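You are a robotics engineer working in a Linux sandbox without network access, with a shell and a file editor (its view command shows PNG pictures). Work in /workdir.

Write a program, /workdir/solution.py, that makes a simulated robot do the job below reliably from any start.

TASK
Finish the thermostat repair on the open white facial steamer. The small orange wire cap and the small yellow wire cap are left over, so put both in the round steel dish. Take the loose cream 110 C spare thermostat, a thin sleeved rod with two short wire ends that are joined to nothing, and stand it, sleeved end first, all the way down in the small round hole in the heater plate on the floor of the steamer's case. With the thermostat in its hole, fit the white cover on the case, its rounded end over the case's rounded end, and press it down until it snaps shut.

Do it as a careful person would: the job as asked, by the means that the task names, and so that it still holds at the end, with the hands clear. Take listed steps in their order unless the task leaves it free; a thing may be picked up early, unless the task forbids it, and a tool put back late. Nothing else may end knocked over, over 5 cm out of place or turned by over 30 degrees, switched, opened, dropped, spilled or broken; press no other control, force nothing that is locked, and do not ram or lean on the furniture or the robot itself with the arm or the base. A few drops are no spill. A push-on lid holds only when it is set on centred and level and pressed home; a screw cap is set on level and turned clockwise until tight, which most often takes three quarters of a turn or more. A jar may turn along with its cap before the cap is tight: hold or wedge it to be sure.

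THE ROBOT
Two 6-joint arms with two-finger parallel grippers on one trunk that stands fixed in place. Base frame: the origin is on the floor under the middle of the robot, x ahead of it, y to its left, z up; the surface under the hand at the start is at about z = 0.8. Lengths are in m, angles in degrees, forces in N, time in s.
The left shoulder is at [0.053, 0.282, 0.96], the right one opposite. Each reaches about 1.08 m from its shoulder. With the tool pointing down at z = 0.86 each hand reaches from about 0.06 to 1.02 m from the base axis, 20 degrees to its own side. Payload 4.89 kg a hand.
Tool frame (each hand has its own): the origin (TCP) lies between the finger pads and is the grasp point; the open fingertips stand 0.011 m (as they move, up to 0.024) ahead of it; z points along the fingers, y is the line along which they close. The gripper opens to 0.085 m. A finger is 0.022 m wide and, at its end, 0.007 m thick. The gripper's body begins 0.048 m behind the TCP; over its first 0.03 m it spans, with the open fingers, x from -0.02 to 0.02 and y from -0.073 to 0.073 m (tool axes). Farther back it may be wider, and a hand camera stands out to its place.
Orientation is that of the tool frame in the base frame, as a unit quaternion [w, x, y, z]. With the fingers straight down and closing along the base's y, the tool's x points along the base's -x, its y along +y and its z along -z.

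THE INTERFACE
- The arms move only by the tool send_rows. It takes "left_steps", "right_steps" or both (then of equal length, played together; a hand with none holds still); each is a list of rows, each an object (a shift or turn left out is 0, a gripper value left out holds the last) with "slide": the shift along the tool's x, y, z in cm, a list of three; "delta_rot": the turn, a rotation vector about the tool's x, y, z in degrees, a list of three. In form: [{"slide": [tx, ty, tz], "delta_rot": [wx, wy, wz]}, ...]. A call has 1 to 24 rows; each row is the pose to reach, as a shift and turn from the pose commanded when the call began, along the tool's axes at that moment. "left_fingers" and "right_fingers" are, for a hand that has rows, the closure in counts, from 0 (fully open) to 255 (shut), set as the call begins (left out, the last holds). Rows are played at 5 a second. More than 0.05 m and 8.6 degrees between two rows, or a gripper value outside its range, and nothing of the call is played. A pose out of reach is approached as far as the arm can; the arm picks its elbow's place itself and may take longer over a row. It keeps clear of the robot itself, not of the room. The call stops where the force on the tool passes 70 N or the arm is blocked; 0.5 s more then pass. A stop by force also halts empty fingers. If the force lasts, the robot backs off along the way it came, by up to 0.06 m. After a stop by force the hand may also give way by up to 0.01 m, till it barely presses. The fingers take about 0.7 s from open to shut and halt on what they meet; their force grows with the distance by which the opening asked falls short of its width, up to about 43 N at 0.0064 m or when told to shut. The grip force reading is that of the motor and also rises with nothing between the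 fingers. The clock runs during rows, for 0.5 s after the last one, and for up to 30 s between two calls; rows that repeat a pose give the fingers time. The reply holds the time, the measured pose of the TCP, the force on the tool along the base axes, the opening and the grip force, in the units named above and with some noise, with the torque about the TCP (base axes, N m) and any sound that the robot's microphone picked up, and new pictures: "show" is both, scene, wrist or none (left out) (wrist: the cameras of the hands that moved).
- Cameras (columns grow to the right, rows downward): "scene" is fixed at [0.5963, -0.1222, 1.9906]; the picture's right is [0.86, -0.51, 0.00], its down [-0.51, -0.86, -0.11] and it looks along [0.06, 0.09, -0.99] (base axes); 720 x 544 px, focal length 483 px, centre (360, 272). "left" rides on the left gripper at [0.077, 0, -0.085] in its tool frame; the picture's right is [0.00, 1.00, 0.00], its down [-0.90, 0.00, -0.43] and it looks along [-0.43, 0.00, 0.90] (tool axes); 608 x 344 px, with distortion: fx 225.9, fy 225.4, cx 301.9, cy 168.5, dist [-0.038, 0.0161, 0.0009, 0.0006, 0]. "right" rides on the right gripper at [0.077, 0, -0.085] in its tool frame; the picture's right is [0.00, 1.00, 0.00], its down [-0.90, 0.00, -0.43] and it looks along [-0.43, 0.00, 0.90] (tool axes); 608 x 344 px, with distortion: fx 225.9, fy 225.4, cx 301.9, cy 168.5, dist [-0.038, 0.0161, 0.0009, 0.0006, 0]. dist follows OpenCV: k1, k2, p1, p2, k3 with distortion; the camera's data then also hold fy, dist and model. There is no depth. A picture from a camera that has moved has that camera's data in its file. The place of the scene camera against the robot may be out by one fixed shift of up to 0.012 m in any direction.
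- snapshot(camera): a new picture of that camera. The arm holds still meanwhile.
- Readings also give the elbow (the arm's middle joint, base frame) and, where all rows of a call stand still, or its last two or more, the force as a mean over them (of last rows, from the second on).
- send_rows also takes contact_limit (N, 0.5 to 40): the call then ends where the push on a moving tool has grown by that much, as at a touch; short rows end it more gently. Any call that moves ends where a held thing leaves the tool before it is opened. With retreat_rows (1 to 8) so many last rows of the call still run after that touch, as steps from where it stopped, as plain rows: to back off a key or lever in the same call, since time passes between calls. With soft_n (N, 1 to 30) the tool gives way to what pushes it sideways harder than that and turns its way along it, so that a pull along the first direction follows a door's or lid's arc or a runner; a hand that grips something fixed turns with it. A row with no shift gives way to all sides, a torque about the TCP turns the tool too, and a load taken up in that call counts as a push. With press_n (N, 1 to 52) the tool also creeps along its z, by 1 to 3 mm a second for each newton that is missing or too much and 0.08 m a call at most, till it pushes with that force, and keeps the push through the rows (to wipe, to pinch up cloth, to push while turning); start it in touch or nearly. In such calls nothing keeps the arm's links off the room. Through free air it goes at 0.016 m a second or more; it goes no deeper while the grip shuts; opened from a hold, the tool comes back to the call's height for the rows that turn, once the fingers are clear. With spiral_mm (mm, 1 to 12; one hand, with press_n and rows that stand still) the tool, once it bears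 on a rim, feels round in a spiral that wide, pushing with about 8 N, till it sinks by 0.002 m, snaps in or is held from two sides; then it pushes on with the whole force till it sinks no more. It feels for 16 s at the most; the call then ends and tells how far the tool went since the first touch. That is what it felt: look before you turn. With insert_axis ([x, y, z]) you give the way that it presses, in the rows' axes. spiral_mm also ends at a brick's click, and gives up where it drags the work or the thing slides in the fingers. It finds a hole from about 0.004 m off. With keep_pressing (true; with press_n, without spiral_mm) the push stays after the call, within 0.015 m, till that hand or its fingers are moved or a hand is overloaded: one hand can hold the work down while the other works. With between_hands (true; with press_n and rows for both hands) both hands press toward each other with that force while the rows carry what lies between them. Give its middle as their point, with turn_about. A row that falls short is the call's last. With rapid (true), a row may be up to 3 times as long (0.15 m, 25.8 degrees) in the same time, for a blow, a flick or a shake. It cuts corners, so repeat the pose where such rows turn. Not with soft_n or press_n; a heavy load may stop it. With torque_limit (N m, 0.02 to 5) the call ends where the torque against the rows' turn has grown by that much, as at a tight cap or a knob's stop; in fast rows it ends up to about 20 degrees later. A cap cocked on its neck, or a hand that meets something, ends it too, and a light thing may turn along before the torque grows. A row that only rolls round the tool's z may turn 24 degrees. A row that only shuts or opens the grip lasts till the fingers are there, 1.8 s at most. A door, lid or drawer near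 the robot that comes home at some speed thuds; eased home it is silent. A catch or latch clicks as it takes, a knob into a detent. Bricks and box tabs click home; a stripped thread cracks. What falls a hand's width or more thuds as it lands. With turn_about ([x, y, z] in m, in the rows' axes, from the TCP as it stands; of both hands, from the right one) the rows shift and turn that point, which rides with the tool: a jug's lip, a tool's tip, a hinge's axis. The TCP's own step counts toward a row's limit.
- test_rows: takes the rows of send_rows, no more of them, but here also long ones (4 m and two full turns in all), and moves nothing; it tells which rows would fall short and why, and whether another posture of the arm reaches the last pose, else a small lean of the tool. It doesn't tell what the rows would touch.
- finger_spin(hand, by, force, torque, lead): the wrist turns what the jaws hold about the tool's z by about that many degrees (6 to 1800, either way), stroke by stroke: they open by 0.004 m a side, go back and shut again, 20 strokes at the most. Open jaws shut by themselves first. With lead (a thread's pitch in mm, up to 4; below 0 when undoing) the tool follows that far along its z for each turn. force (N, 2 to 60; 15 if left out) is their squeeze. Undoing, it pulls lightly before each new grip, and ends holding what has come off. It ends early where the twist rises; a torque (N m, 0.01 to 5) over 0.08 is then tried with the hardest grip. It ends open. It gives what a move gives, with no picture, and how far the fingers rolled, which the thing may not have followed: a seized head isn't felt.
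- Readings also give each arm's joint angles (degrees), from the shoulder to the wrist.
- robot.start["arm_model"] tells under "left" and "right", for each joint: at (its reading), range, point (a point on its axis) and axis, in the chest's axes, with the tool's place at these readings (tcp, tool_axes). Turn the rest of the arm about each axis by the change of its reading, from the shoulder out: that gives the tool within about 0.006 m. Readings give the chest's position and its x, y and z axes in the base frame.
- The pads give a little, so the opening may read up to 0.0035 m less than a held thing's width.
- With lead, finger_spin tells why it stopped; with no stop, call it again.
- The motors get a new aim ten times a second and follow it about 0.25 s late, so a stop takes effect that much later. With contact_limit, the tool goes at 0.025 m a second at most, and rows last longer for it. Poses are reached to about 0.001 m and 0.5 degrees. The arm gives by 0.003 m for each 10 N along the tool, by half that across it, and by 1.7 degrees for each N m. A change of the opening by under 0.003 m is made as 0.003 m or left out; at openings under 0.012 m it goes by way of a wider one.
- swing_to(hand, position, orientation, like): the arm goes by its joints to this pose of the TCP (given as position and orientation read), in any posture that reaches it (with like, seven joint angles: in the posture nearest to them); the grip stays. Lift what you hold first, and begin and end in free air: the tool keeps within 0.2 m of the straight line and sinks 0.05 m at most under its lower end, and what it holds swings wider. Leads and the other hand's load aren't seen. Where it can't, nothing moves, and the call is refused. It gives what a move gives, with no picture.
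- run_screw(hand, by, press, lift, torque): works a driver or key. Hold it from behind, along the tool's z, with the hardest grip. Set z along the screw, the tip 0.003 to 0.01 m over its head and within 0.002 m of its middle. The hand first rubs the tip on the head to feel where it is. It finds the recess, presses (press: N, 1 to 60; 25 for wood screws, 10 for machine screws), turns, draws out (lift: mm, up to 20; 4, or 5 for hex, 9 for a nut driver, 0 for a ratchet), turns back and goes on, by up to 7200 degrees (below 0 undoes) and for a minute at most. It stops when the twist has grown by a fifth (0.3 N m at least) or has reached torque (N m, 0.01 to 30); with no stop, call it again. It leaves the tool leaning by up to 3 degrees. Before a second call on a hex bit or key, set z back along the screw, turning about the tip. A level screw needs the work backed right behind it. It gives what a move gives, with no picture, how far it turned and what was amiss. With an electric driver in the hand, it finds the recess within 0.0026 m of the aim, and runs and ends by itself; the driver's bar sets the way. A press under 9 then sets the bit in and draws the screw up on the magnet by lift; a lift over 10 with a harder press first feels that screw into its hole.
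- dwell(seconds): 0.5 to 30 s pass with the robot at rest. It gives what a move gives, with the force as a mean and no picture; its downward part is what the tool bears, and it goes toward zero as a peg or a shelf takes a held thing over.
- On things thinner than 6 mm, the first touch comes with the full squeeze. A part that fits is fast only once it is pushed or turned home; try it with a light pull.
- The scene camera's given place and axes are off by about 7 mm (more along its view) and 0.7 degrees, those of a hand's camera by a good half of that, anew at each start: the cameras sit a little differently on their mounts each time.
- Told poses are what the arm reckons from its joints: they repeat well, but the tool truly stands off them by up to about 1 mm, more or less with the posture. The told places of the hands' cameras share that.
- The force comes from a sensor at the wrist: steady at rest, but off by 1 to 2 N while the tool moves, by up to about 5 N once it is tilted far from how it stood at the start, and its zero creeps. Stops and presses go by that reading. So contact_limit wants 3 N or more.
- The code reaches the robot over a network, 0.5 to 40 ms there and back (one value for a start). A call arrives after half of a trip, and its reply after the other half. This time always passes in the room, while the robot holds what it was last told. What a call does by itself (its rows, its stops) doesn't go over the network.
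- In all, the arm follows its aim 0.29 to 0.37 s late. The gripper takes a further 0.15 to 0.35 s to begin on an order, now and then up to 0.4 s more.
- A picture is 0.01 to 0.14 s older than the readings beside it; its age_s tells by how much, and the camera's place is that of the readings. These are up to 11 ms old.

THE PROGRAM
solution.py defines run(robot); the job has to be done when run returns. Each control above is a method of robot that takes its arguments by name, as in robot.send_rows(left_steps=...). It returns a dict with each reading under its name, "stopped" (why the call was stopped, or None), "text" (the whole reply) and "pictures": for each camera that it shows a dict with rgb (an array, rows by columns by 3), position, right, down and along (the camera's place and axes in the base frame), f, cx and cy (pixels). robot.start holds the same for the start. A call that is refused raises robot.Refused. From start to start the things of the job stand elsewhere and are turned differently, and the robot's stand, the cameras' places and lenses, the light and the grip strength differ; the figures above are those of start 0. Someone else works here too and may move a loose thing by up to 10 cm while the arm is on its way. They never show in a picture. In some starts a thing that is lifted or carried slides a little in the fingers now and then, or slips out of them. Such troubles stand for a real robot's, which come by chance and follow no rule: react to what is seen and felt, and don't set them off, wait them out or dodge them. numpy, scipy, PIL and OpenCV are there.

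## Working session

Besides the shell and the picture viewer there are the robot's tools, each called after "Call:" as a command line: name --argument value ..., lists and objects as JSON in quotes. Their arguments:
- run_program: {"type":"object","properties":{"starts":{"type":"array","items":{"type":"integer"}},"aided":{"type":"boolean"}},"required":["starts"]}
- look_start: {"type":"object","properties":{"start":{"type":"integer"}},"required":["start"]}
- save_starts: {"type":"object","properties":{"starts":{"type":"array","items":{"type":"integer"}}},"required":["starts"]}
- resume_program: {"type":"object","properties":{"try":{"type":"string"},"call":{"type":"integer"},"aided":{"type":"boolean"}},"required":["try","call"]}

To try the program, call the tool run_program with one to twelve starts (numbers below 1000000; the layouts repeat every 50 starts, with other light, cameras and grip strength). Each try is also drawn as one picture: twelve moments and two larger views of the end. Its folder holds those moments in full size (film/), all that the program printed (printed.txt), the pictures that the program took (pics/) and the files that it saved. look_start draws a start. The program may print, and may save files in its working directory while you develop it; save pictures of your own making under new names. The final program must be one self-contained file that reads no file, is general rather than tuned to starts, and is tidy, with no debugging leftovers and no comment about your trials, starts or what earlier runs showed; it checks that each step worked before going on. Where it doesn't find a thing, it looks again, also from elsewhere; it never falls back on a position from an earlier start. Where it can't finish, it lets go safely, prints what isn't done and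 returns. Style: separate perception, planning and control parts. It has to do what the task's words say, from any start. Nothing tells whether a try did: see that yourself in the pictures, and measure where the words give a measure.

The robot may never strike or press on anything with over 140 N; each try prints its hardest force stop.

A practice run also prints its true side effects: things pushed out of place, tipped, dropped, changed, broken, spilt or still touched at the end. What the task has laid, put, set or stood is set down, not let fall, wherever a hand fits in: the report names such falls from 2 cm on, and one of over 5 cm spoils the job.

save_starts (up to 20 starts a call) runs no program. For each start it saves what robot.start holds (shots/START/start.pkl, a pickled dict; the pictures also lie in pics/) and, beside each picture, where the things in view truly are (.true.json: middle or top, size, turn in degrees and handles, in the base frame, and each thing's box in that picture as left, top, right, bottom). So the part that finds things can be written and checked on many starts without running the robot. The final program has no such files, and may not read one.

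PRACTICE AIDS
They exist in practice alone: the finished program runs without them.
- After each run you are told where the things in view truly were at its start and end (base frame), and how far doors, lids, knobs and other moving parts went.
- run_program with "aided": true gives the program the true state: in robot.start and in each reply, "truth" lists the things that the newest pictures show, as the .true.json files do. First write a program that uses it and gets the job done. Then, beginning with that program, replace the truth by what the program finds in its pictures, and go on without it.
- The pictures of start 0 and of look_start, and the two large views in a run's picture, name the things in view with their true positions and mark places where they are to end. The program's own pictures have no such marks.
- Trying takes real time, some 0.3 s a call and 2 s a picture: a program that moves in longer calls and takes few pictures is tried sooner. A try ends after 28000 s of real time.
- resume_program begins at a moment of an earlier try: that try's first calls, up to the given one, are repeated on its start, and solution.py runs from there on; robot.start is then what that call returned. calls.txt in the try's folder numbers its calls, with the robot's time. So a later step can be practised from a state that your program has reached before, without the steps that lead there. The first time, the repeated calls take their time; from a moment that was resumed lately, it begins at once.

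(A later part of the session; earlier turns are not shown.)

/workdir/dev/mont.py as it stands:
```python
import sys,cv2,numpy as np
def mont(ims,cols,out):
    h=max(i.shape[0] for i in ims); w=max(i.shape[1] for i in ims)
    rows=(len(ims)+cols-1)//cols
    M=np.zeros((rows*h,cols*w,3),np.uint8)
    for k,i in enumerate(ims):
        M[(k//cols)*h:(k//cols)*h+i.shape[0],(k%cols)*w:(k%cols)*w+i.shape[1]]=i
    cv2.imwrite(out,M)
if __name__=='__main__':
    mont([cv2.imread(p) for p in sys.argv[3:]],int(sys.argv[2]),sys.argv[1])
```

View /workdir/view/m0.png

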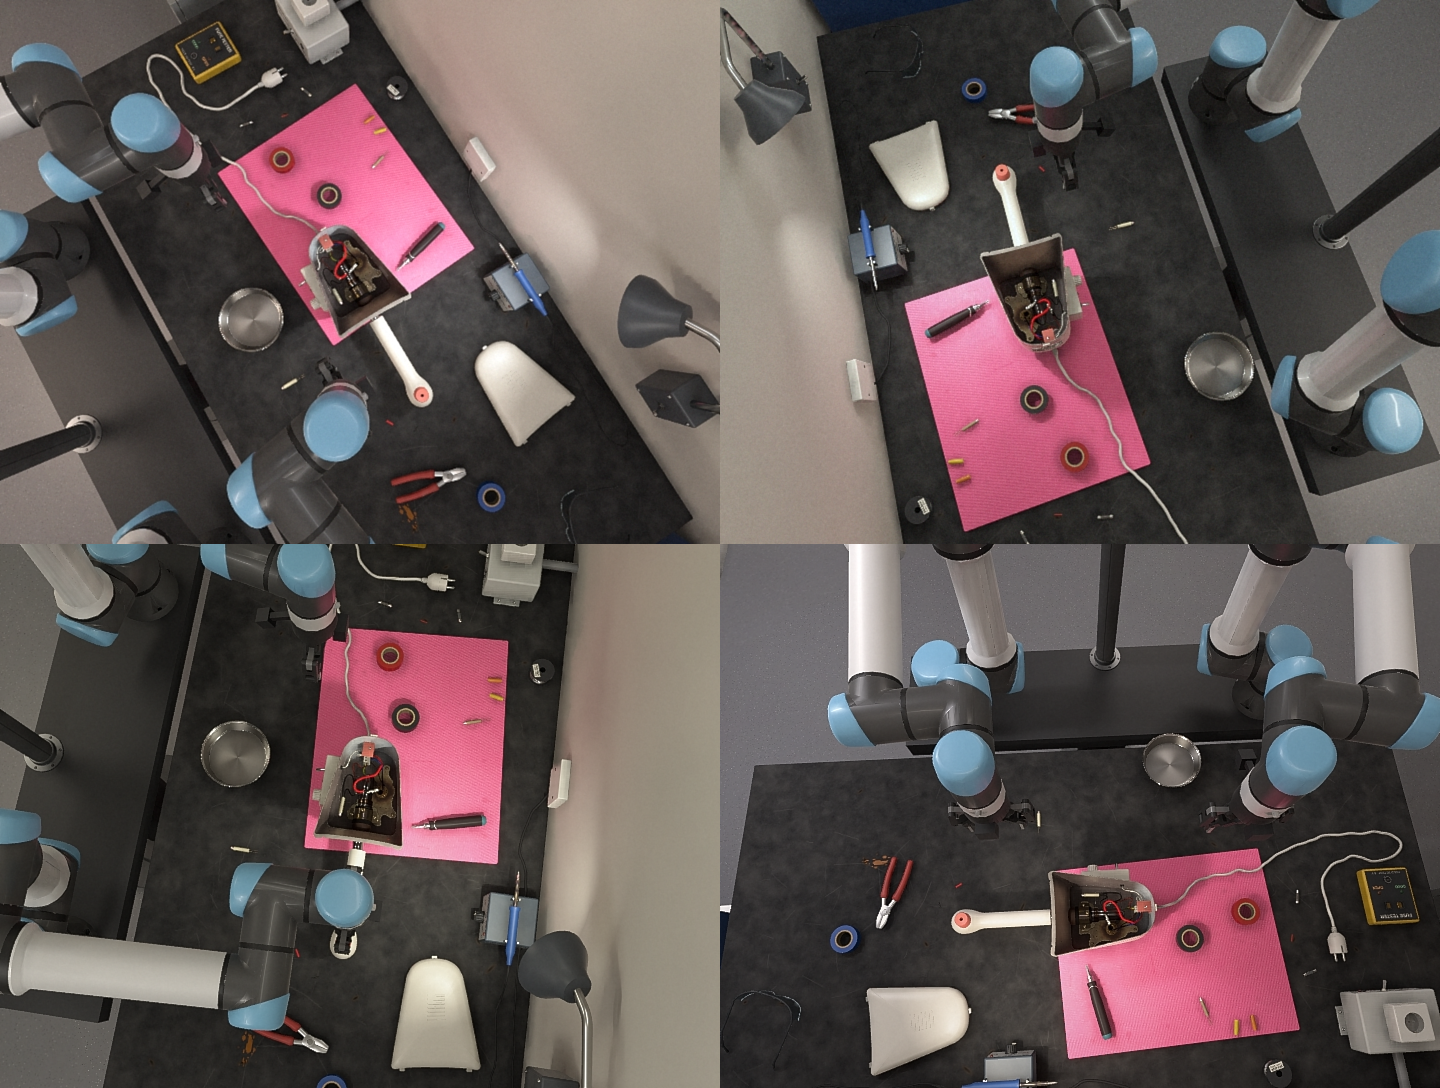

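View /workdir/view/m1.png

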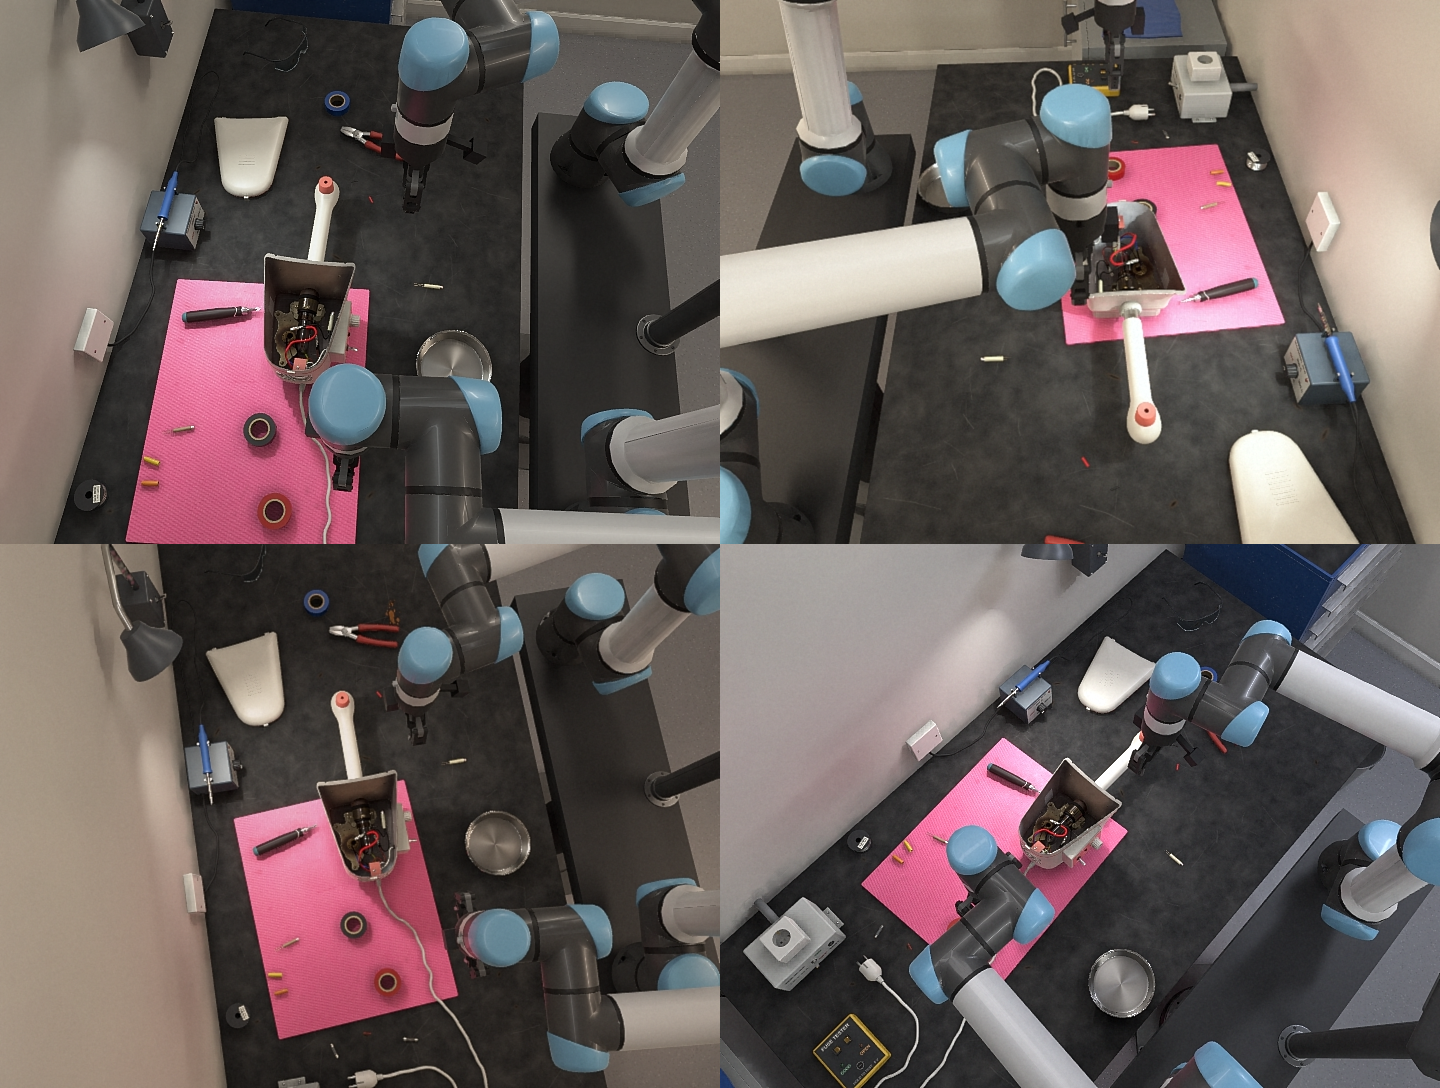

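```bash
cd /workdir; python3 - <<'E'
import json,pickle,collections,numpy as np
names=collections.Counter()
ex={}
for s in range(50):
    T={}
    for c in ['scene','left','right']:
        for t in json.load(open(f'shots/{s}/pics/000_{c}.true.json'))['things']:
            T[(t['name'],tuple(t.get('centre',t.get('top',[]))))]=t
            ex.setdefault(t['name'],(s,t))
    for k in T: names[k[0]]+=1
    d=pickle.load(open(f'shots/{s}/start.pkl','rb'))
    p=d['pictures']['scene']
    st=[t for k,t in T.items() if k[0]=='facial steamer'][0]
    print(s,st['centre'],st['yaw'],'L',d['left_position'],d['left_orientation'],'R',d['right_position'],d['right_orientation'],'cam',p['position'].round(2),round(p['along'][2],2),p['f'],p['rgb'].shape, d['pictures']['left']['f'], d['chest position'])
print(names)
for n,v in ex.items(): print(v)
E
```

```text
0 [0.645, -0.008, 0.875] -90.0 L [0.4948, 0.2643, 1.0772] [-0.001, 0.0, 1.0, 0.0] R [0.5204, -0.2082, 1.1108] [0.0, 0.0, 1.0, 0.001] cam [ 0.6  -0.12  1.99] -0.99 483.1 (544, 720, 3) 225.9 [-0.0001, -0.0001, 0.96]
1 [0.645, -0.008, 0.875] -90.0 L [0.3833, 0.6294, 1.1167] [0.0, 0.0, 1.0, 0.0] R [0.5236, -0.2, 1.1055] [0.0, 0.001, 1.0, 0.0] cam [0.62 0.27 2.06] -0.97 548.6 (544, 720, 3) 225.9 [-0.0001, -0.0001, 0.96]
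2 [0.645, -0.008, 0.875] -90.0 L [0.5323, 0.1752, 1.1543] [0.0, 0.0, 1.0, -0.001] R [0.6526, -0.2642, 1.093] [-0.001, 0.0, 1.0, 0.0] cam [ 0.69 -0.34  2.32] -0.98 702.8 (544, 720, 3) 225.9 [0.0, -0.0001, 0.9599]
3 [0.645, -0.058, 0.875] -90.0 L [0.5333, 0.173, 1.1602] [0.0, 0.0, 1.0, 0.0] R [0.4989, -0.2545, 1.1248] [0.0, 0.001, 1.0, 0.001] cam [ 0.78 -0.11  1.99] -0.95 491.7 (544, 720, 3) 225.9 [0.0001, -0.0001, 0.9601]
4 [0.645, 0.092, 0.875] -90.0 L [0.5193, 0.3225, 1.1093] [-0.001, 0.0, 1.0, 0.0] R [0.4694, -0.0706, 1.1789] [0.001, 0.0, 1.0, 0.0] cam [0.49 0.41 1.94] -0.92 571.1 (544, 720, 3) 225.9 [0.0001, -0.0, 0.9601]
5 [0.645, 0.042, 0.875] -90.0 L [0.6368, 0.3658, 1.0883] [0.0, 0.0, 1.0, 0.0] R [0.5458, -0.1281, 1.0869] [0.0, 0.0, 1.0, 0.0] cam [ 0.51 -0.67  1.78] -0.79 607.0 (544, 720, 3) 225.9 [-0.0002, -0.0002, 0.9598]
6 [0.645, -0.007, 0.875] -90.0 L [0.5063, 0.2407, 1.1541] [0.0, 0.0, 1.0, 0.0] R [0.5299, -0.1832, 1.1388] [0.0, 0.0, 1.0, 0.0] cam [0.69 0.19 2.33] -0.99 638.9 (544, 720, 3) 225.9 [0.0001, -0.0001, 0.96]
7 [0.645, -0.007, 0.875] -90.0 L [0.5823, 0.247, 1.1038] [0.0, 0.0, 1.0, 0.0] R [0.5347, -0.1689, 1.16] [0.0, 0.0, 1.0, 0.0] cam [0.26 0.36 2.29] -0.93 625.3 (544, 720, 3) 225.9 [0.0002, 0.0002, 0.9601]
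8 [0.645, -0.007, 0.875] -90.0 L [0.5393, 0.3016, 1.1343] [0.0, -0.001, 1.0, -0.001] R [0.5325, -0.1757, 1.0883] [0.0, 0.001, 1.0, 0.0] cam [0.5  0.31 1.96] -0.94 561.1 (544, 720, 3) 225.9 [-0.0, 0.0001, 0.9599]
9 [0.645, -0.008, 0.875] -90.0 L [0.5224, 0.2036, 1.1268] [0.0, 0.0, 1.0, 0.0] R [0.5802, -0.2082, 1.111] [-0.001, 0.001, 1.0, 0.0] cam [ 0.87 -0.    1.95] -0.97 459.7 (544, 720, 3) 225.9 [-0.0, -0.0, 0.9599]
10 [0.645, -0.008, 0.875] -90.0 L [0.6362, 0.3401, 1.0799] [-0.001, 0.0, 1.0, 0.0] R [0.537, -0.1607, 1.1008] [0.0, 0.001, 1.0, 0.0] cam [0.49 0.32 1.93] -0.94 454.1 (544, 720, 3) 225.9 [0.0001, 0.0002, 0.9599]
11 [0.695, -0.058, 0.875] -90.0 L [0.4606, 0.1139, 1.1802] [0.0, 0.0, 1.0, 0.0] R [0.5219, -0.2042, 1.1141] [0.0, 0.0, 1.0, 0.001] cam [0.84 0.17 2.3 ] -0.97 635.9 (544, 720, 3) 225.9 [-0.0, 0.0, 0.9602]
12 [0.645, 0.042, 0.875] -90.0 L [0.4991, 0.3512, 1.1269] [-0.001, -0.001, 1.0, 0.0] R [0.5496, -0.1113, 1.0756] [0.0, 0.0, 1.0, 0.0] cam [0.89 0.07 2.31] -0.97 662.0 (544, 720, 3) 225.9 [-0.0, 0.0001, 0.96]
13 [0.645, -0.007, 0.875] -90.0 L [0.6774, 0.3294, 1.0867] [0.0, 0.0, 1.0, 0.0] R [0.5313, -0.1788, 1.1751] [0.0, 0.001, 1.0, 0.001] cam [0.58 0.33 1.94] -0.94 448.6 (544, 720, 3) 225.9 [0.0001, -0.0001, 0.9598]
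14 [0.645, 0.042, 0.875] -90.0 L [0.5493, 0.3471, 1.1298] [0.0, 0.0, 1.0, 0.0] R [0.5505, -0.106, 1.1045] [0.0, 0.001, 1.0, 0.001] cam [0.58 0.19 2.  ] -0.98 471.0 (544, 720, 3) 225.9 [0.0001, -0.0, 0.96]
15 [0.645, -0.008, 0.875] -90.0 L [0.3934, 0.6188, 1.1076] [0.0, 0.001, 1.0, 0.0] R [0.5648, -0.1908, 1.1443] [0.0, 0.0, 1.0, 0.0] cam [0.88 0.2  2.  ] -0.94 470.1 (544, 720, 3) 225.9 [-0.0, -0.0001, 0.9602]
16 [0.695, -0.058, 0.875] -90.0 L [0.4081, 0.602, 1.0867] [0.001, -0.001, 1.0, 0.0] R [0.5666, -0.3004, 1.0978] [0.0, 0.0, 1.0, 0.0] cam [0.59 0.27 2.08] -0.97 564.0 (544, 720, 3) 225.9 [0.0001, -0.0, 0.96]
17 [0.645, -0.008, 0.875] -90.0 L [0.5646, 0.2694, 1.1822] [0.0, 0.0, 1.0, 0.0] R [0.523, -0.2026, 1.1054] [0.0, 0.0, 1.0, 0.001] cam [0.81 0.48 1.81] -0.88 520.4 (544, 720, 3) 225.9 [0.0, 0.0001, 0.9599]
18 [0.645, 0.042, 0.875] -90.0 L [0.5862, 0.3518, 1.0818] [0.001, 0.0, 1.0, 0.0] R [0.5437, -0.1381, 1.1235] [0.0, 0.0, 1.0, 0.0] cam [0.88 0.08 1.95] -0.97 467.1 (544, 720, 3) 225.9 [0.0001, -0.0001, 0.9601]
19 [0.645, -0.058, 0.875] -90.0 L [0.5346, 0.1696, 1.1265] [0.0, 0.0, 1.0, 0.0] R [0.5839, -0.3072, 1.1647] [0.0, 0.001, 1.0, 0.0] cam [0.85 0.67 1.53] -0.66 565.8 (544, 720, 3) 225.9 [-0.0, -0.0001, 0.96]
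20 [0.645, -0.007, 0.875] -90.0 L [0.5017, 0.2503, 1.1065] [0.0, 0.0, 1.0, 0.0] R [0.5299, -0.1821, 1.1726] [-0.001, 0.0, 1.0, 0.0] cam [0.49 0.25 1.97] -0.94 565.0 (544, 720, 3) 225.9 [0.0001, 0.0001, 0.96]
21 [0.645, -0.007, 0.875] -90.0 L [0.6458, 0.2676, 1.0967] [0.0, 0.0, 1.0, 0.0] R [0.5338, -0.171, 1.0798] [0.0, -0.001, 1.0, -0.001] cam [ 0.11 -0.29  2.29] -0.93 686.3 (544, 720, 3) 225.9 [0.0001, -0.0, 0.9599]
22 [0.645, 0.042, 0.875] -90.0 L [0.4985, 0.257, 1.149] [0.0, 0.0, 1.0, 0.0] R [0.5711, -0.1867, 1.1034] [0.0, 0.0, 1.0, 0.0] cam [0.69 0.54 1.85] -0.88 488.0 (544, 720, 3) 225.9 [-0.0, 0.0001, 0.9599]
23 [0.645, -0.008, 0.875] -90.0 L [0.4948, 0.2635, 1.1502] [0.0, 0.001, 1.0, 0.0] R [0.5042, -0.2449, 1.1022] [0.0, 0.0, 1.0, 0.0] cam [0.56 0.26 1.95] -0.96 449.1 (544, 720, 3) 225.9 [0.0001, -0.0001, 0.96]
24 [0.645, -0.008, 0.875] -90.0 L [0.6366, 0.3175, 1.1248] [0.0, 0.0, 1.0, 0.0] R [0.5192, -0.2108, 1.0958] [0.0, 0.0, 1.0, 0.0] cam [0.64 0.22 1.97] -0.98 463.4 (544, 720, 3) 225.9 [0.0001, 0.0001, 0.96]
25 [0.645, -0.058, 0.875] -90.0 L [0.5154, 0.2204, 1.1562] [0.0, 0.0, 1.0, 0.0] R [0.6023, -0.3365, 1.1583] [0.0, 0.0, 1.0, 0.0] cam [ 0.28 -1.27  1.73] -0.53 747.3 (544, 720, 3) 225.9 [0.0, 0.0001, 0.9602]
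26 [0.645, -0.058, 0.875] -90.0 L [0.5468, 0.2726, 1.0784] [0.0, 0.0, 1.0, 0.0] R [0.5238, -0.1993, 1.1166] [0.0, 0.0, 1.0, 0.001] cam [0.71 0.22 1.94] -0.97 481.2 (544, 720, 3) 225.9 [0.0, -0.0, 0.9602]
27 [0.645, -0.008, 0.875] -90.0 L [0.5316, 0.1773, 1.1058] [0.0, 0.0, 1.0, 0.0] R [0.5171, -0.2162, 1.1019] [0.0, 0.0, 1.0, 0.001] cam [ 0.75 -0.75  1.71] -0.78 603.0 (544, 720, 3) 225.9 [0.0002, -0.0002, 0.9601]
28 [0.645, -0.058, 0.875] -90.0 L [0.4049, 0.6001, 1.0883] [0.001, 0.0, 1.0, 0.0] R [0.5039, -0.2447, 1.1286] [0.001, 0.001, 1.0, 0.001] cam [0.5  0.31 2.06] -0.93 603.8 (544, 720, 3) 225.9 [-0.0001, -0.0, 0.9599]
29 [0.645, 0.042, 0.875] -90.0 L [0.5137, 0.2243, 1.131] [0.001, 0.0, 1.0, 0.0] R [0.4626, -0.1056, 1.1569] [-0.001, 0.0, 1.0, 0.0] cam [ 0.89 -0.16  2.3 ] -0.97 633.1 (544, 720, 3) 225.9 [0.0, -0.0001, 0.9599]
30 [0.645, -0.008, 0.875] -90.0 L [0.6336, 0.2074, 1.0867] [0.0, 0.0, 1.0, 0.0] R [0.5143, -0.2225, 1.1042] [0.0, 0.0, 1.0, 0.0] cam [0.46 0.19 1.98] -0.95 527.2 (544, 720, 3) 225.9 [0.0, 0.0001, 0.9599]
31 [0.645, -0.058, 0.875] -90.0 L [0.5971, 0.2541, 1.1431] [0.0, 0.0, 1.0, 0.0] R [0.5474, -0.3111, 1.168] [0.0, 0.0, 1.0, 0.0] cam [0.72 0.7  1.58] -0.67 583.2 (544, 720, 3) 225.9 [0.0002, -0.0001, 0.9601]
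32 [0.645, -0.008, 0.875] -90.0 L [0.63, 0.2981, 1.0818] [0.0, 0.0, 1.0, 0.0] R [0.5202, -0.208, 1.131] [0.001, 0.0, 1.0, 0.001] cam [0.47 0.17 2.  ] -0.96 555.5 (544, 720, 3) 225.9 [0.0, 0.0001, 0.96]
33 [0.645, -0.008, 0.875] -90.0 L [0.6557, 0.3871, 1.0939] [-0.001, 0.0, 1.0, 0.0] R [0.5035, -0.2479, 1.1322] [0.002, 0.0, 1.0, 0.002] cam [ 0.84 -0.87  2.01] -0.8 700.9 (544, 720, 3) 225.9 [-0.0, 0.0001, 0.9599]
34 [0.645, -0.058, 0.875] -90.0 L [0.5292, 0.1828, 1.1751] [0.0, 0.001, 1.0, 0.0] R [0.5395, -0.3062, 1.1118] [0.0, 0.0, 1.0, 0.0] cam [ 0.44 -0.28  2.  ] -0.98 517.6 (544, 720, 3) 225.9 [0.0001, 0.0001, 0.96]
35 [0.645, -0.008, 0.875] -90.0 L [0.5125, 0.227, 1.1804] [0.0, 0.0, 1.0, 0.0] R [0.5117, -0.2292, 1.1748] [0.0, 0.0, 1.0, 0.0] cam [ 0.6  -0.79  1.73] -0.76 625.3 (544, 720, 3) 225.9 [-0.0, -0.0001, 0.9598]
36 [0.645, -0.008, 0.875] -90.0 L [0.6537, 0.2556, 1.0841] [0.0, 0.001, 1.0, 0.0] R [0.5121, -0.2279, 1.084] [0.0, 0.0, 1.0, 0.0] cam [ 0.46 -0.19  2.01] -0.99 511.1 (544, 720, 3) 225.9 [0.0, 0.0001, 0.9599]
37 [0.695, -0.007, 0.875] -90.0 L [0.529, 0.1858, 1.1778] [0.0, 0.0, 1.0, 0.0] R [0.5277, -0.1908, 1.1321] [0.0, 0.0, 1.0, 0.0] cam [0.74 0.72 1.6 ] -0.7 562.3 (544, 720, 3) 225.9 [-0.0, -0.0002, 0.96]
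38 [0.645, 0.042, 0.875] -90.0 L [0.5047, 0.2442, 1.1806] [0.001, 0.001, 1.0, 0.0] R [0.5978, -0.2219, 1.1192] [0.0, 0.0, 1.0, 0.0] cam [0.45 0.32 1.97] -0.95 471.6 (544, 720, 3) 225.9 [-0.0001, -0.0, 0.96]
39 [0.645, -0.007, 0.875] -90.0 L [0.5262, 0.1932, 1.1816] [0.0, 0.0, 1.0, 0.0] R [0.5296, -0.1825, 1.1462] [-0.001, 0.0, 1.0, 0.0] cam [ 0.9  -0.01  1.94] -0.96 468.9 (544, 720, 3) 225.9 [-0.0002, 0.0002, 0.9599]
40 [0.645, -0.008, 0.875] -90.0 L [0.569, 0.2284, 1.1238] [0.0, 0.0, 1.0, -0.001] R [0.5126, -0.2258, 1.1264] [0.001, 0.001, 1.0, 0.001] cam [ 0.92 -0.14  2.3 ] -0.95 599.8 (544, 720, 3) 225.9 [0.0002, 0.0001, 0.96]
41 [0.645, -0.058, 0.875] -90.0 L [0.542, 0.1444, 1.1045] [0.001, 0.0, 1.0, -0.001] R [0.5661, -0.272, 1.1332] [0.0, -0.002, 1.0, 0.001] cam [0.7  0.74 1.53] -0.64 560.2 (544, 720, 3) 225.9 [0.0, -0.0001, 0.96]
42 [0.645, -0.008, 0.875] -90.0 L [0.5106, 0.2315, 1.1575] [-0.002, 0.0, 1.0, 0.001] R [0.6247, -0.184, 1.0783] [0.001, 0.001, 1.0, 0.0] cam [ 0.45 -0.2   2.02] -0.98 514.8 (544, 720, 3) 225.9 [-0.0001, -0.0001, 0.96]
43 [0.645, -0.007, 0.875] -90.0 L [0.3806, 0.6291, 1.0834] [0.001, 0.001, 1.0, 0.001] R [0.5399, -0.1505, 1.1225] [0.0, 0.0, 1.0, 0.0] cam [0.6  0.38 2.02] -0.94 573.3 (544, 720, 3) 225.9 [0.0001, 0.0, 0.9601]
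44 [0.645, -0.007, 0.875] -90.0 L [0.5191, 0.3034, 1.1677] [0.0, 0.0, 1.0, 0.0] R [0.5282, -0.1875, 1.0834] [0.0, 0.0, 1.0, 0.0] cam [0.56 0.3  1.93] -0.96 502.6 (544, 720, 3) 225.9 [0.0, 0.0001, 0.9602]
45 [0.645, -0.057, 0.875] -90.0 L [0.5334, 0.1714, 1.1325] [0.0, 0.0, 1.0, 0.0] R [0.4923, -0.2679, 1.1749] [0.0, 0.0, 1.0, 0.0] cam [0.9  0.57 1.64] -0.76 530.3 (544, 720, 3) 225.9 [0.0, -0.0001, 0.96]
46 [0.645, -0.008, 0.875] -90.0 L [0.4819, 0.2867, 1.1715] [0.0, -0.001, 1.0, 0.0] R [0.68, -0.3025, 1.0779] [0.0, 0.0, 1.0, 0.0] cam [ 0.52 -0.33  1.98] -0.94 590.1 (544, 720, 3) 225.9 [0.0001, 0.0001, 0.96]
47 [0.645, -0.008, 0.875] -90.0 L [0.5068, 0.2393, 1.1621] [0.0, 0.001, 1.0, 0.0] R [0.5088, -0.2357, 1.1843] [0.0, 0.001, 1.0, 0.0] cam [ 0.64 -0.74  1.75] -0.79 566.9 (544, 720, 3) 225.9 [0.0001, 0.0, 0.9602]
48 [0.695, -0.058, 0.875] -90.0 L [0.5356, 0.164, 1.1818] [0.001, 0.0, 1.0, -0.001] R [0.596, -0.3307, 1.1684] [-0.001, -0.001, 1.0, -0.001] cam [ 0.37 -0.24  2.31] -0.97 641.9 (544, 720, 3) 225.9 [0.0, -0.0001, 0.9599]
49 [0.645, -0.058, 0.875] -90.0 L [0.5872, 0.2383, 1.133] [0.0, 0.0, 1.0, 0.0] R [0.6087, -0.27, 1.1148] [0.0, 0.0, 1.0, 0.0] cam [0.66 0.19 2.32] -0.99 652.2 (544, 720, 3) 225.9 [0.0002, -0.0002, 0.9598]
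Counter({'wire cap': 100, 'steel parts dish': 50, 'spare thermostat': 50, 'facial steamer': 50, 'steam nozzle': 49, 'heat knob': 48, 'steamer power switch': 44, 'thermostat lead': 44, 'heater hole': 42, 'insulating tape': 39, 'red wire': 37, 'red wire splice': 36, 'wired thermostat': 31, 'white switch lead': 31, 'blue wire': 26, 'white lamp lead': 22, 'brown wire': 16, 'arm set screw': 16, 'heater wire': 15, 'front strap screw': 10, 'insulation offcut': 9, 'blackened fuse': 6, 'brown wire splice': 5, 'fuse test button': 5, 'steamer cord': 5, 'foam mat': 3, 'glass fuse': 2, 'earth wire': 2, 'fuse tester': 1, 'steamer plug': 1, 'outlet breaker': 1, 'steamer cover': 1, 'soldering station dial': 1, 'soldering iron': 1, 'work lamp switch': 1})
(0, {'name': 'wire cap', 'centre': [0.894, 0.316, 0.81], 'size': [0.01, 0.01, 0.032], 'yaw': 96.0, 'tilt': 90, 'foot_top_z': [0.805, 0.815], 'box': [364, 115, 375, 125]})
(0, {'name': 'steel parts dish', 'centre': [0.394, 0.026, 0.821], 'size': [0.15, 0.146, 0.042], 'yaw': -82.0, 'tilt': 0, 'foot_top_z': [0.8, 0.842], 'box': [219, 288, 283, 352]})
(0, {'name': 'spare thermostat', 'centre': [0.401, -0.15, 0.804], 'size': [0.007, 0.007, 0.062], 'yaw': 90.0, 'tilt': 90, 'foot_top_z': [0.8, 0.807], 'box': [281, 374, 304, 390]})
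(0, {'name': 'heater hole', 'top': [0.673, 0.01, 0.819], 'size': [0.01, 0.01], 'yaw': -90.0})
(0, {'name': 'facial steamer', 'centre': [0.645, -0.008, 0.875], 'size': [0.224, 0.181, 0.14], 'yaw': -90.0, 'tilt': 0, 'foot_top_z': [0.805, 0.945], 'box': [300, 225, 411, 339]})
(0, {'name': 'steam nozzle', 'centre': [0.645, -0.25, 0.87], 'handles': [[0.645, -0.316, 0.903]], 'moves': 'turns', 'axis': [0.0, -1.0, 0.0], 'pivot': [0.645, -0.19, 0.867], 'now': 0.0, 'shut_open': [0.0, 90.0], 'box': [370, 315, 433, 407]})
(0, {'name': 'heat knob', 'centre': [0.545, -0.024, 0.889], 'moves': 'turns', 'axis': [1.0, 0.0, 0.0], 'pivot': [0.554, -0.024, 0.889], 'now': 35.0, 'shut_open': [-35.0, 35.0], 'box': [310, 297, 321, 310]})
(0, {'name': 'white lamp lead', 'centre': [0.619, 0.076, 0.881], 'corners': [[0.627, 0.075, 0.895], [0.626, 0.083, 0.86], [0.612, 0.074, 0.885], [0.615, 0.071, 0.893]], 'top_z': 0.897})
(0, {'name': 'steamer power switch', 'centre': [0.542, 0.031, 0.884], 'handles': [[0.538, 0.031, 0.882]], 'moves': 'turns', 'axis': [0.0, 1.0, 0.0], 'pivot': [0.553, 0.031, 0.889], 'now': -25.0, 'shut_open': [-25.0, 25.0]})
(0, {'name': 'insulating tape', 'centre': [0.65, 0.335, 0.814], 'size': [0.062, 0.062, 0.019], 'yaw': 50.0, 'tilt': 0, 'foot_top_z': [0.805, 0.824], 'box': [269, 147, 295, 174]})
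(0, {'name': 'wired thermostat', 'centre': [0.596, -0.032, 0.844], 'size': [0.007, 0.007, 0.04], 'yaw': 177.0, 'tilt': 90, 'foot_top_z': [0.84, 0.847], 'box': [333, 289, 343, 305]})
(0, {'name': 'blue wire', 'centre': [0.661, 0.064, 0.871], 'corners': [[0.673, 0.042, 0.866], [0.644, 0.077, 0.863], [0.642, 0.076, 0.859], [0.673, 0.042, 0.866]], 'top_z': 0.877})
(0, {'name': 'brown wire', 'centre': [0.619, 0.055, 0.851], 'corners': [[0.637, 0.063, 0.86], [0.61, 0.065, 0.85], [0.608, 0.054, 0.842], [0.616, 0.03, 0.842]], 'top_z': 0.863, 'box': [321, 251, 332, 270]})
(0, {'name': 'red wire', 'centre': [0.646, 0.04, 0.884], 'corners': [[0.668, 0.064, 0.887], [0.642, 0.083, 0.859], [0.619, 0.004, 0.883], [0.64, -0.001, 0.882]], 'top_z': 0.896, 'box': [332, 241, 347, 278]})
(0, {'name': 'thermostat lead', 'centre': [0.614, -0.004, 0.861], 'corners': [[0.641, -0.004, 0.882], [0.641, -0.004, 0.882], [0.601, 0.007, 0.845], [0.599, -0.012, 0.844]], 'top_z': 0.883, 'box': [330, 275, 348, 289]})
(1, {'name': 'red wire splice', 'centre': [0.655, 0.002, 0.882], 'size': [0.007, 0.004, 0.03], 'yaw': 106.0, 'tilt': 90, 'foot_top_z': [0.88, 0.884], 'box': [306, 300, 319, 309]})
(1, {'name': 'brown wire splice', 'centre': [0.619, 0.015, 0.842], 'size': [0.007, 0.004, 0.03], 'yaw': 16.0, 'tilt': 90, 'foot_top_z': [0.84, 0.844], 'box': [327, 304, 336, 316]})
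(1, {'name': 'fuse test button', 'centre': [0.594, 0.68, 0.831], 'handles': [[0.594, 0.68, 0.833]], 'moves': 'slides', 'axis': [0.0, 0.0, -1.0], 'now': -0.0, 'shut_open': [0.0, 0.002]})
(2, {'name': 'white switch lead', 'centre': [0.605, 0.063, 0.9], 'corners': [[0.624, 0.083, 0.897], [0.624, 0.083, 0.897], [0.589, 0.04, 0.895], [0.589, 0.04, 0.895]], 'top_z': 0.904, 'box': [343, 206, 363, 224]})
(2, {'name': 'arm set screw', 'centre': [0.641, -0.042, 0.886], 'moves': 'turns', 'axis': [0.0, 0.0, 1.0], 'pivot': [0.641, -0.042, 0.887], 'now': 0.0, 'shut_open': [0.0, 540.0]})
(2, {'name': 'front strap screw', 'centre': [0.621, -0.048, 0.86], 'moves': 'turns', 'axis': [0.0, 0.0, 1.0], 'pivot': [0.621, -0.048, 0.861], 'now': 0.0, 'shut_open': [0.0, 540.0]})
(2, {'name': 'insulation offcut', 'centre': [0.55, -0.35, 0.802], 'size': [0.003, 0.003, 0.016], 'yaw': 30.0, 'tilt': 90, 'foot_top_z': [0.8, 0.803]})
(3, {'name': 'heater wire', 'centre': [0.662, -0.002, 0.857], 'corners': [[0.681, -0.025, 0.852], [0.642, 0.021, 0.857], [0.642, 0.021, 0.857], [0.681, -0.025, 0.852]], 'top_z': 0.861})
(10, {'name': 'blackened fuse', 'centre': [0.62, 0.47, 0.803], 'size': [0.032, 0.006, 0.006], 'yaw': -11.0, 'tilt': 0, 'foot_top_z': [0.8, 0.806]})
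(13, {'name': 'glass fuse', 'centre': [0.795, 0.465, 0.803], 'size': [0.032, 0.006, 0.006], 'yaw': -73.0, 'tilt': 0, 'foot_top_z': [0.8, 0.806], 'box': [278, 519, 288, 534]})
(13, {'name': 'foam mat', 'centre': [0.721, 0.147, 0.802], 'size': [0.52, 0.42, 0.005], 'yaw': -86.0, 'tilt': 0, 'foot_top_z': [0.8, 0.805], 'box': [163, 257, 396, 525]})
(15, {'name': 'steamer cord', 'centre': [0.543, 0.491, 0.807], 'corners': [[0.633, 0.116, 0.847], [0.51, 0.752, 0.803], [0.478, 0.735, 0.803], [0.633, 0.116, 0.847]], 'top_z': 0.848, 'box': [363, 333, 619, 435]})
(27, {'name': 'earth wire', 'centre': [0.633, 0.054, 0.846], 'corners': [[0.637, 0.043, 0.846], [0.633, 0.066, 0.847], [0.633, 0.066, 0.847], [0.637, 0.043, 0.846]], 'top_z': 0.847})
(28, {'name': 'fuse tester', 'centre': [0.63, 0.63, 0.818], 'size': [0.11, 0.13, 0.037], 'yaw': -90.0, 'tilt': 0, 'foot_top_z': [0.8, 0.837]})
(33, {'name': 'steamer plug', 'centre': [0.736, 0.535, 0.818], 'size': [0.036, 0.036, 0.077], 'yaw': -90.0, 'tilt': 90, 'foot_top_z': [0.8, 0.836], 'box': [467, 117, 498, 134]})
(33, {'name': 'outlet breaker', 'centre': [0.827, 0.606, 0.846], 'handles': [[0.822, 0.606, 0.848]], 'moves': 'turns', 'axis': [0.0, 1.0, 0.0], 'pivot': [0.839, 0.606, 0.84], 'now': 25.0, 'shut_open': [-25.0, 25.0]})
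(46, {'name': 'steamer cover', 'centre': [0.852, -0.428, 0.816], 'size': [0.23, 0.177, 0.032], 'yaw': -82.0, 'tilt': 0, 'foot_top_z': [0.8, 0.832], 'box': [496, 417, 617, 544]})
(46, {'name': 'soldering station dial', 'centre': [0.915, -0.22, 0.839], 'moves': 'turns', 'axis': [1.0, 0.0, 0.0], 'pivot': [0.924, -0.22, 0.839], 'now': 0.0, 'shut_open': [0.0, 270.0], 'box': [527, 350, 541, 365]})
(46, {'name': 'soldering iron', 'centre': [0.975, -0.214, 0.898], 'size': [0.022, 0.022, 0.188], 'yaw': 0.0, 'tilt': 90, 'foot_top_z': [0.887, 0.909], 'box': [550, 294, 595, 389]})
(46, {'name': 'work lamp switch', 'centre': [0.975, -0.51, 1.121], 'handles': [[0.97, -0.51, 1.123]], 'moves': 'turns', 'axis': [0.0, 1.0, 0.0], 'pivot': [0.987, -0.51, 1.115], 'now': 25.0, 'shut_open': [-25.0, 25.0], 'box': [713, 502, 720, 510]})
```

```bash
cd /workdir; cat > dev/common.py <<'E'
import json,pickle,numpy as np,cv2
def load(s): return pickle.load(open(f'/workdir/shots/{s}/start.pkl','rb'))
def truth(s):
    T={}
    for c in ['scene','left','right']:
        for t in json.load(open(f'/workdir/shots/{s}/pics/000_{c}.true.json'))['things']:
            T[(t['name'],tuple(t.get('centre',t.get('top',[]))))]=t
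    return list(T.values())
def proj(p,P):
    P=np.asarray(P,float); d=P-np.asarray(p['position'])
    z=d@np.asarray(p['along']); x=d@np.asarray(p['right'])/z; y=d@np.asarray(p['down'])/z
    if 'dist' in p:
        k1,k2,p1,p2,k3=p['dist']; r2=x*x+y*y; f=1+k1*r2+k2*r2**2+k3*r2**3
        x,y=x*f+2*p1*x*y+p2*(r2+2*x*x), y*f+p1*(r2+2*y*y)+2*p2*x*y
    u=p['f']*x+p['cx']; v=p.get('fy',p['f'])*y+p['cy']
    u=np.where(z>0,u,-1e4); v=np.where(z>0,v,-1e4)
    return np.stack([u,v],-1)
def ortho(p,x0,x1,y0,y1,z,res):
    # image: rows -> decreasing x, cols -> decreasing y
    xs=np.arange(x1,x0,-res); ys=np.arange(y1,y0,-res)
    X,Y=np.meshgrid(xs,ys,indexing='ij')
    uv=proj(p,np.stack([X,Y,np.full_like(X,z)],-1)).astype(np.float32)
    return cv2.remap(np.ascontiguousarray(p['rgb']),uv[...,0],uv[...,1],cv2.INTER_CUBIC)
from mont import mont
E
cd dev; python3 - <<'E'
from common import *
for part in range(2):
    ims=[]
    for s in range(part*25,part*25+25):
        d=load(s); st=[t for t in truth(s) if t['name']=='facial steamer'][0]['centre']
        dx,dy=st[0]-0.645,st[1]+0.008
        o=ortho(d['pictures']['scene'],0.15+dx,1.1+dx,-0.7+dy,0.55+dy,0.81,0.0033)[...,::-1].copy()
        cv2.putText(o,str(s),(5,20),0,0.7,(0,255,0),2); ims.append(o)
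    mont(ims,5,f'../view/o{part}.png')
E
```

```text
(no output)
```

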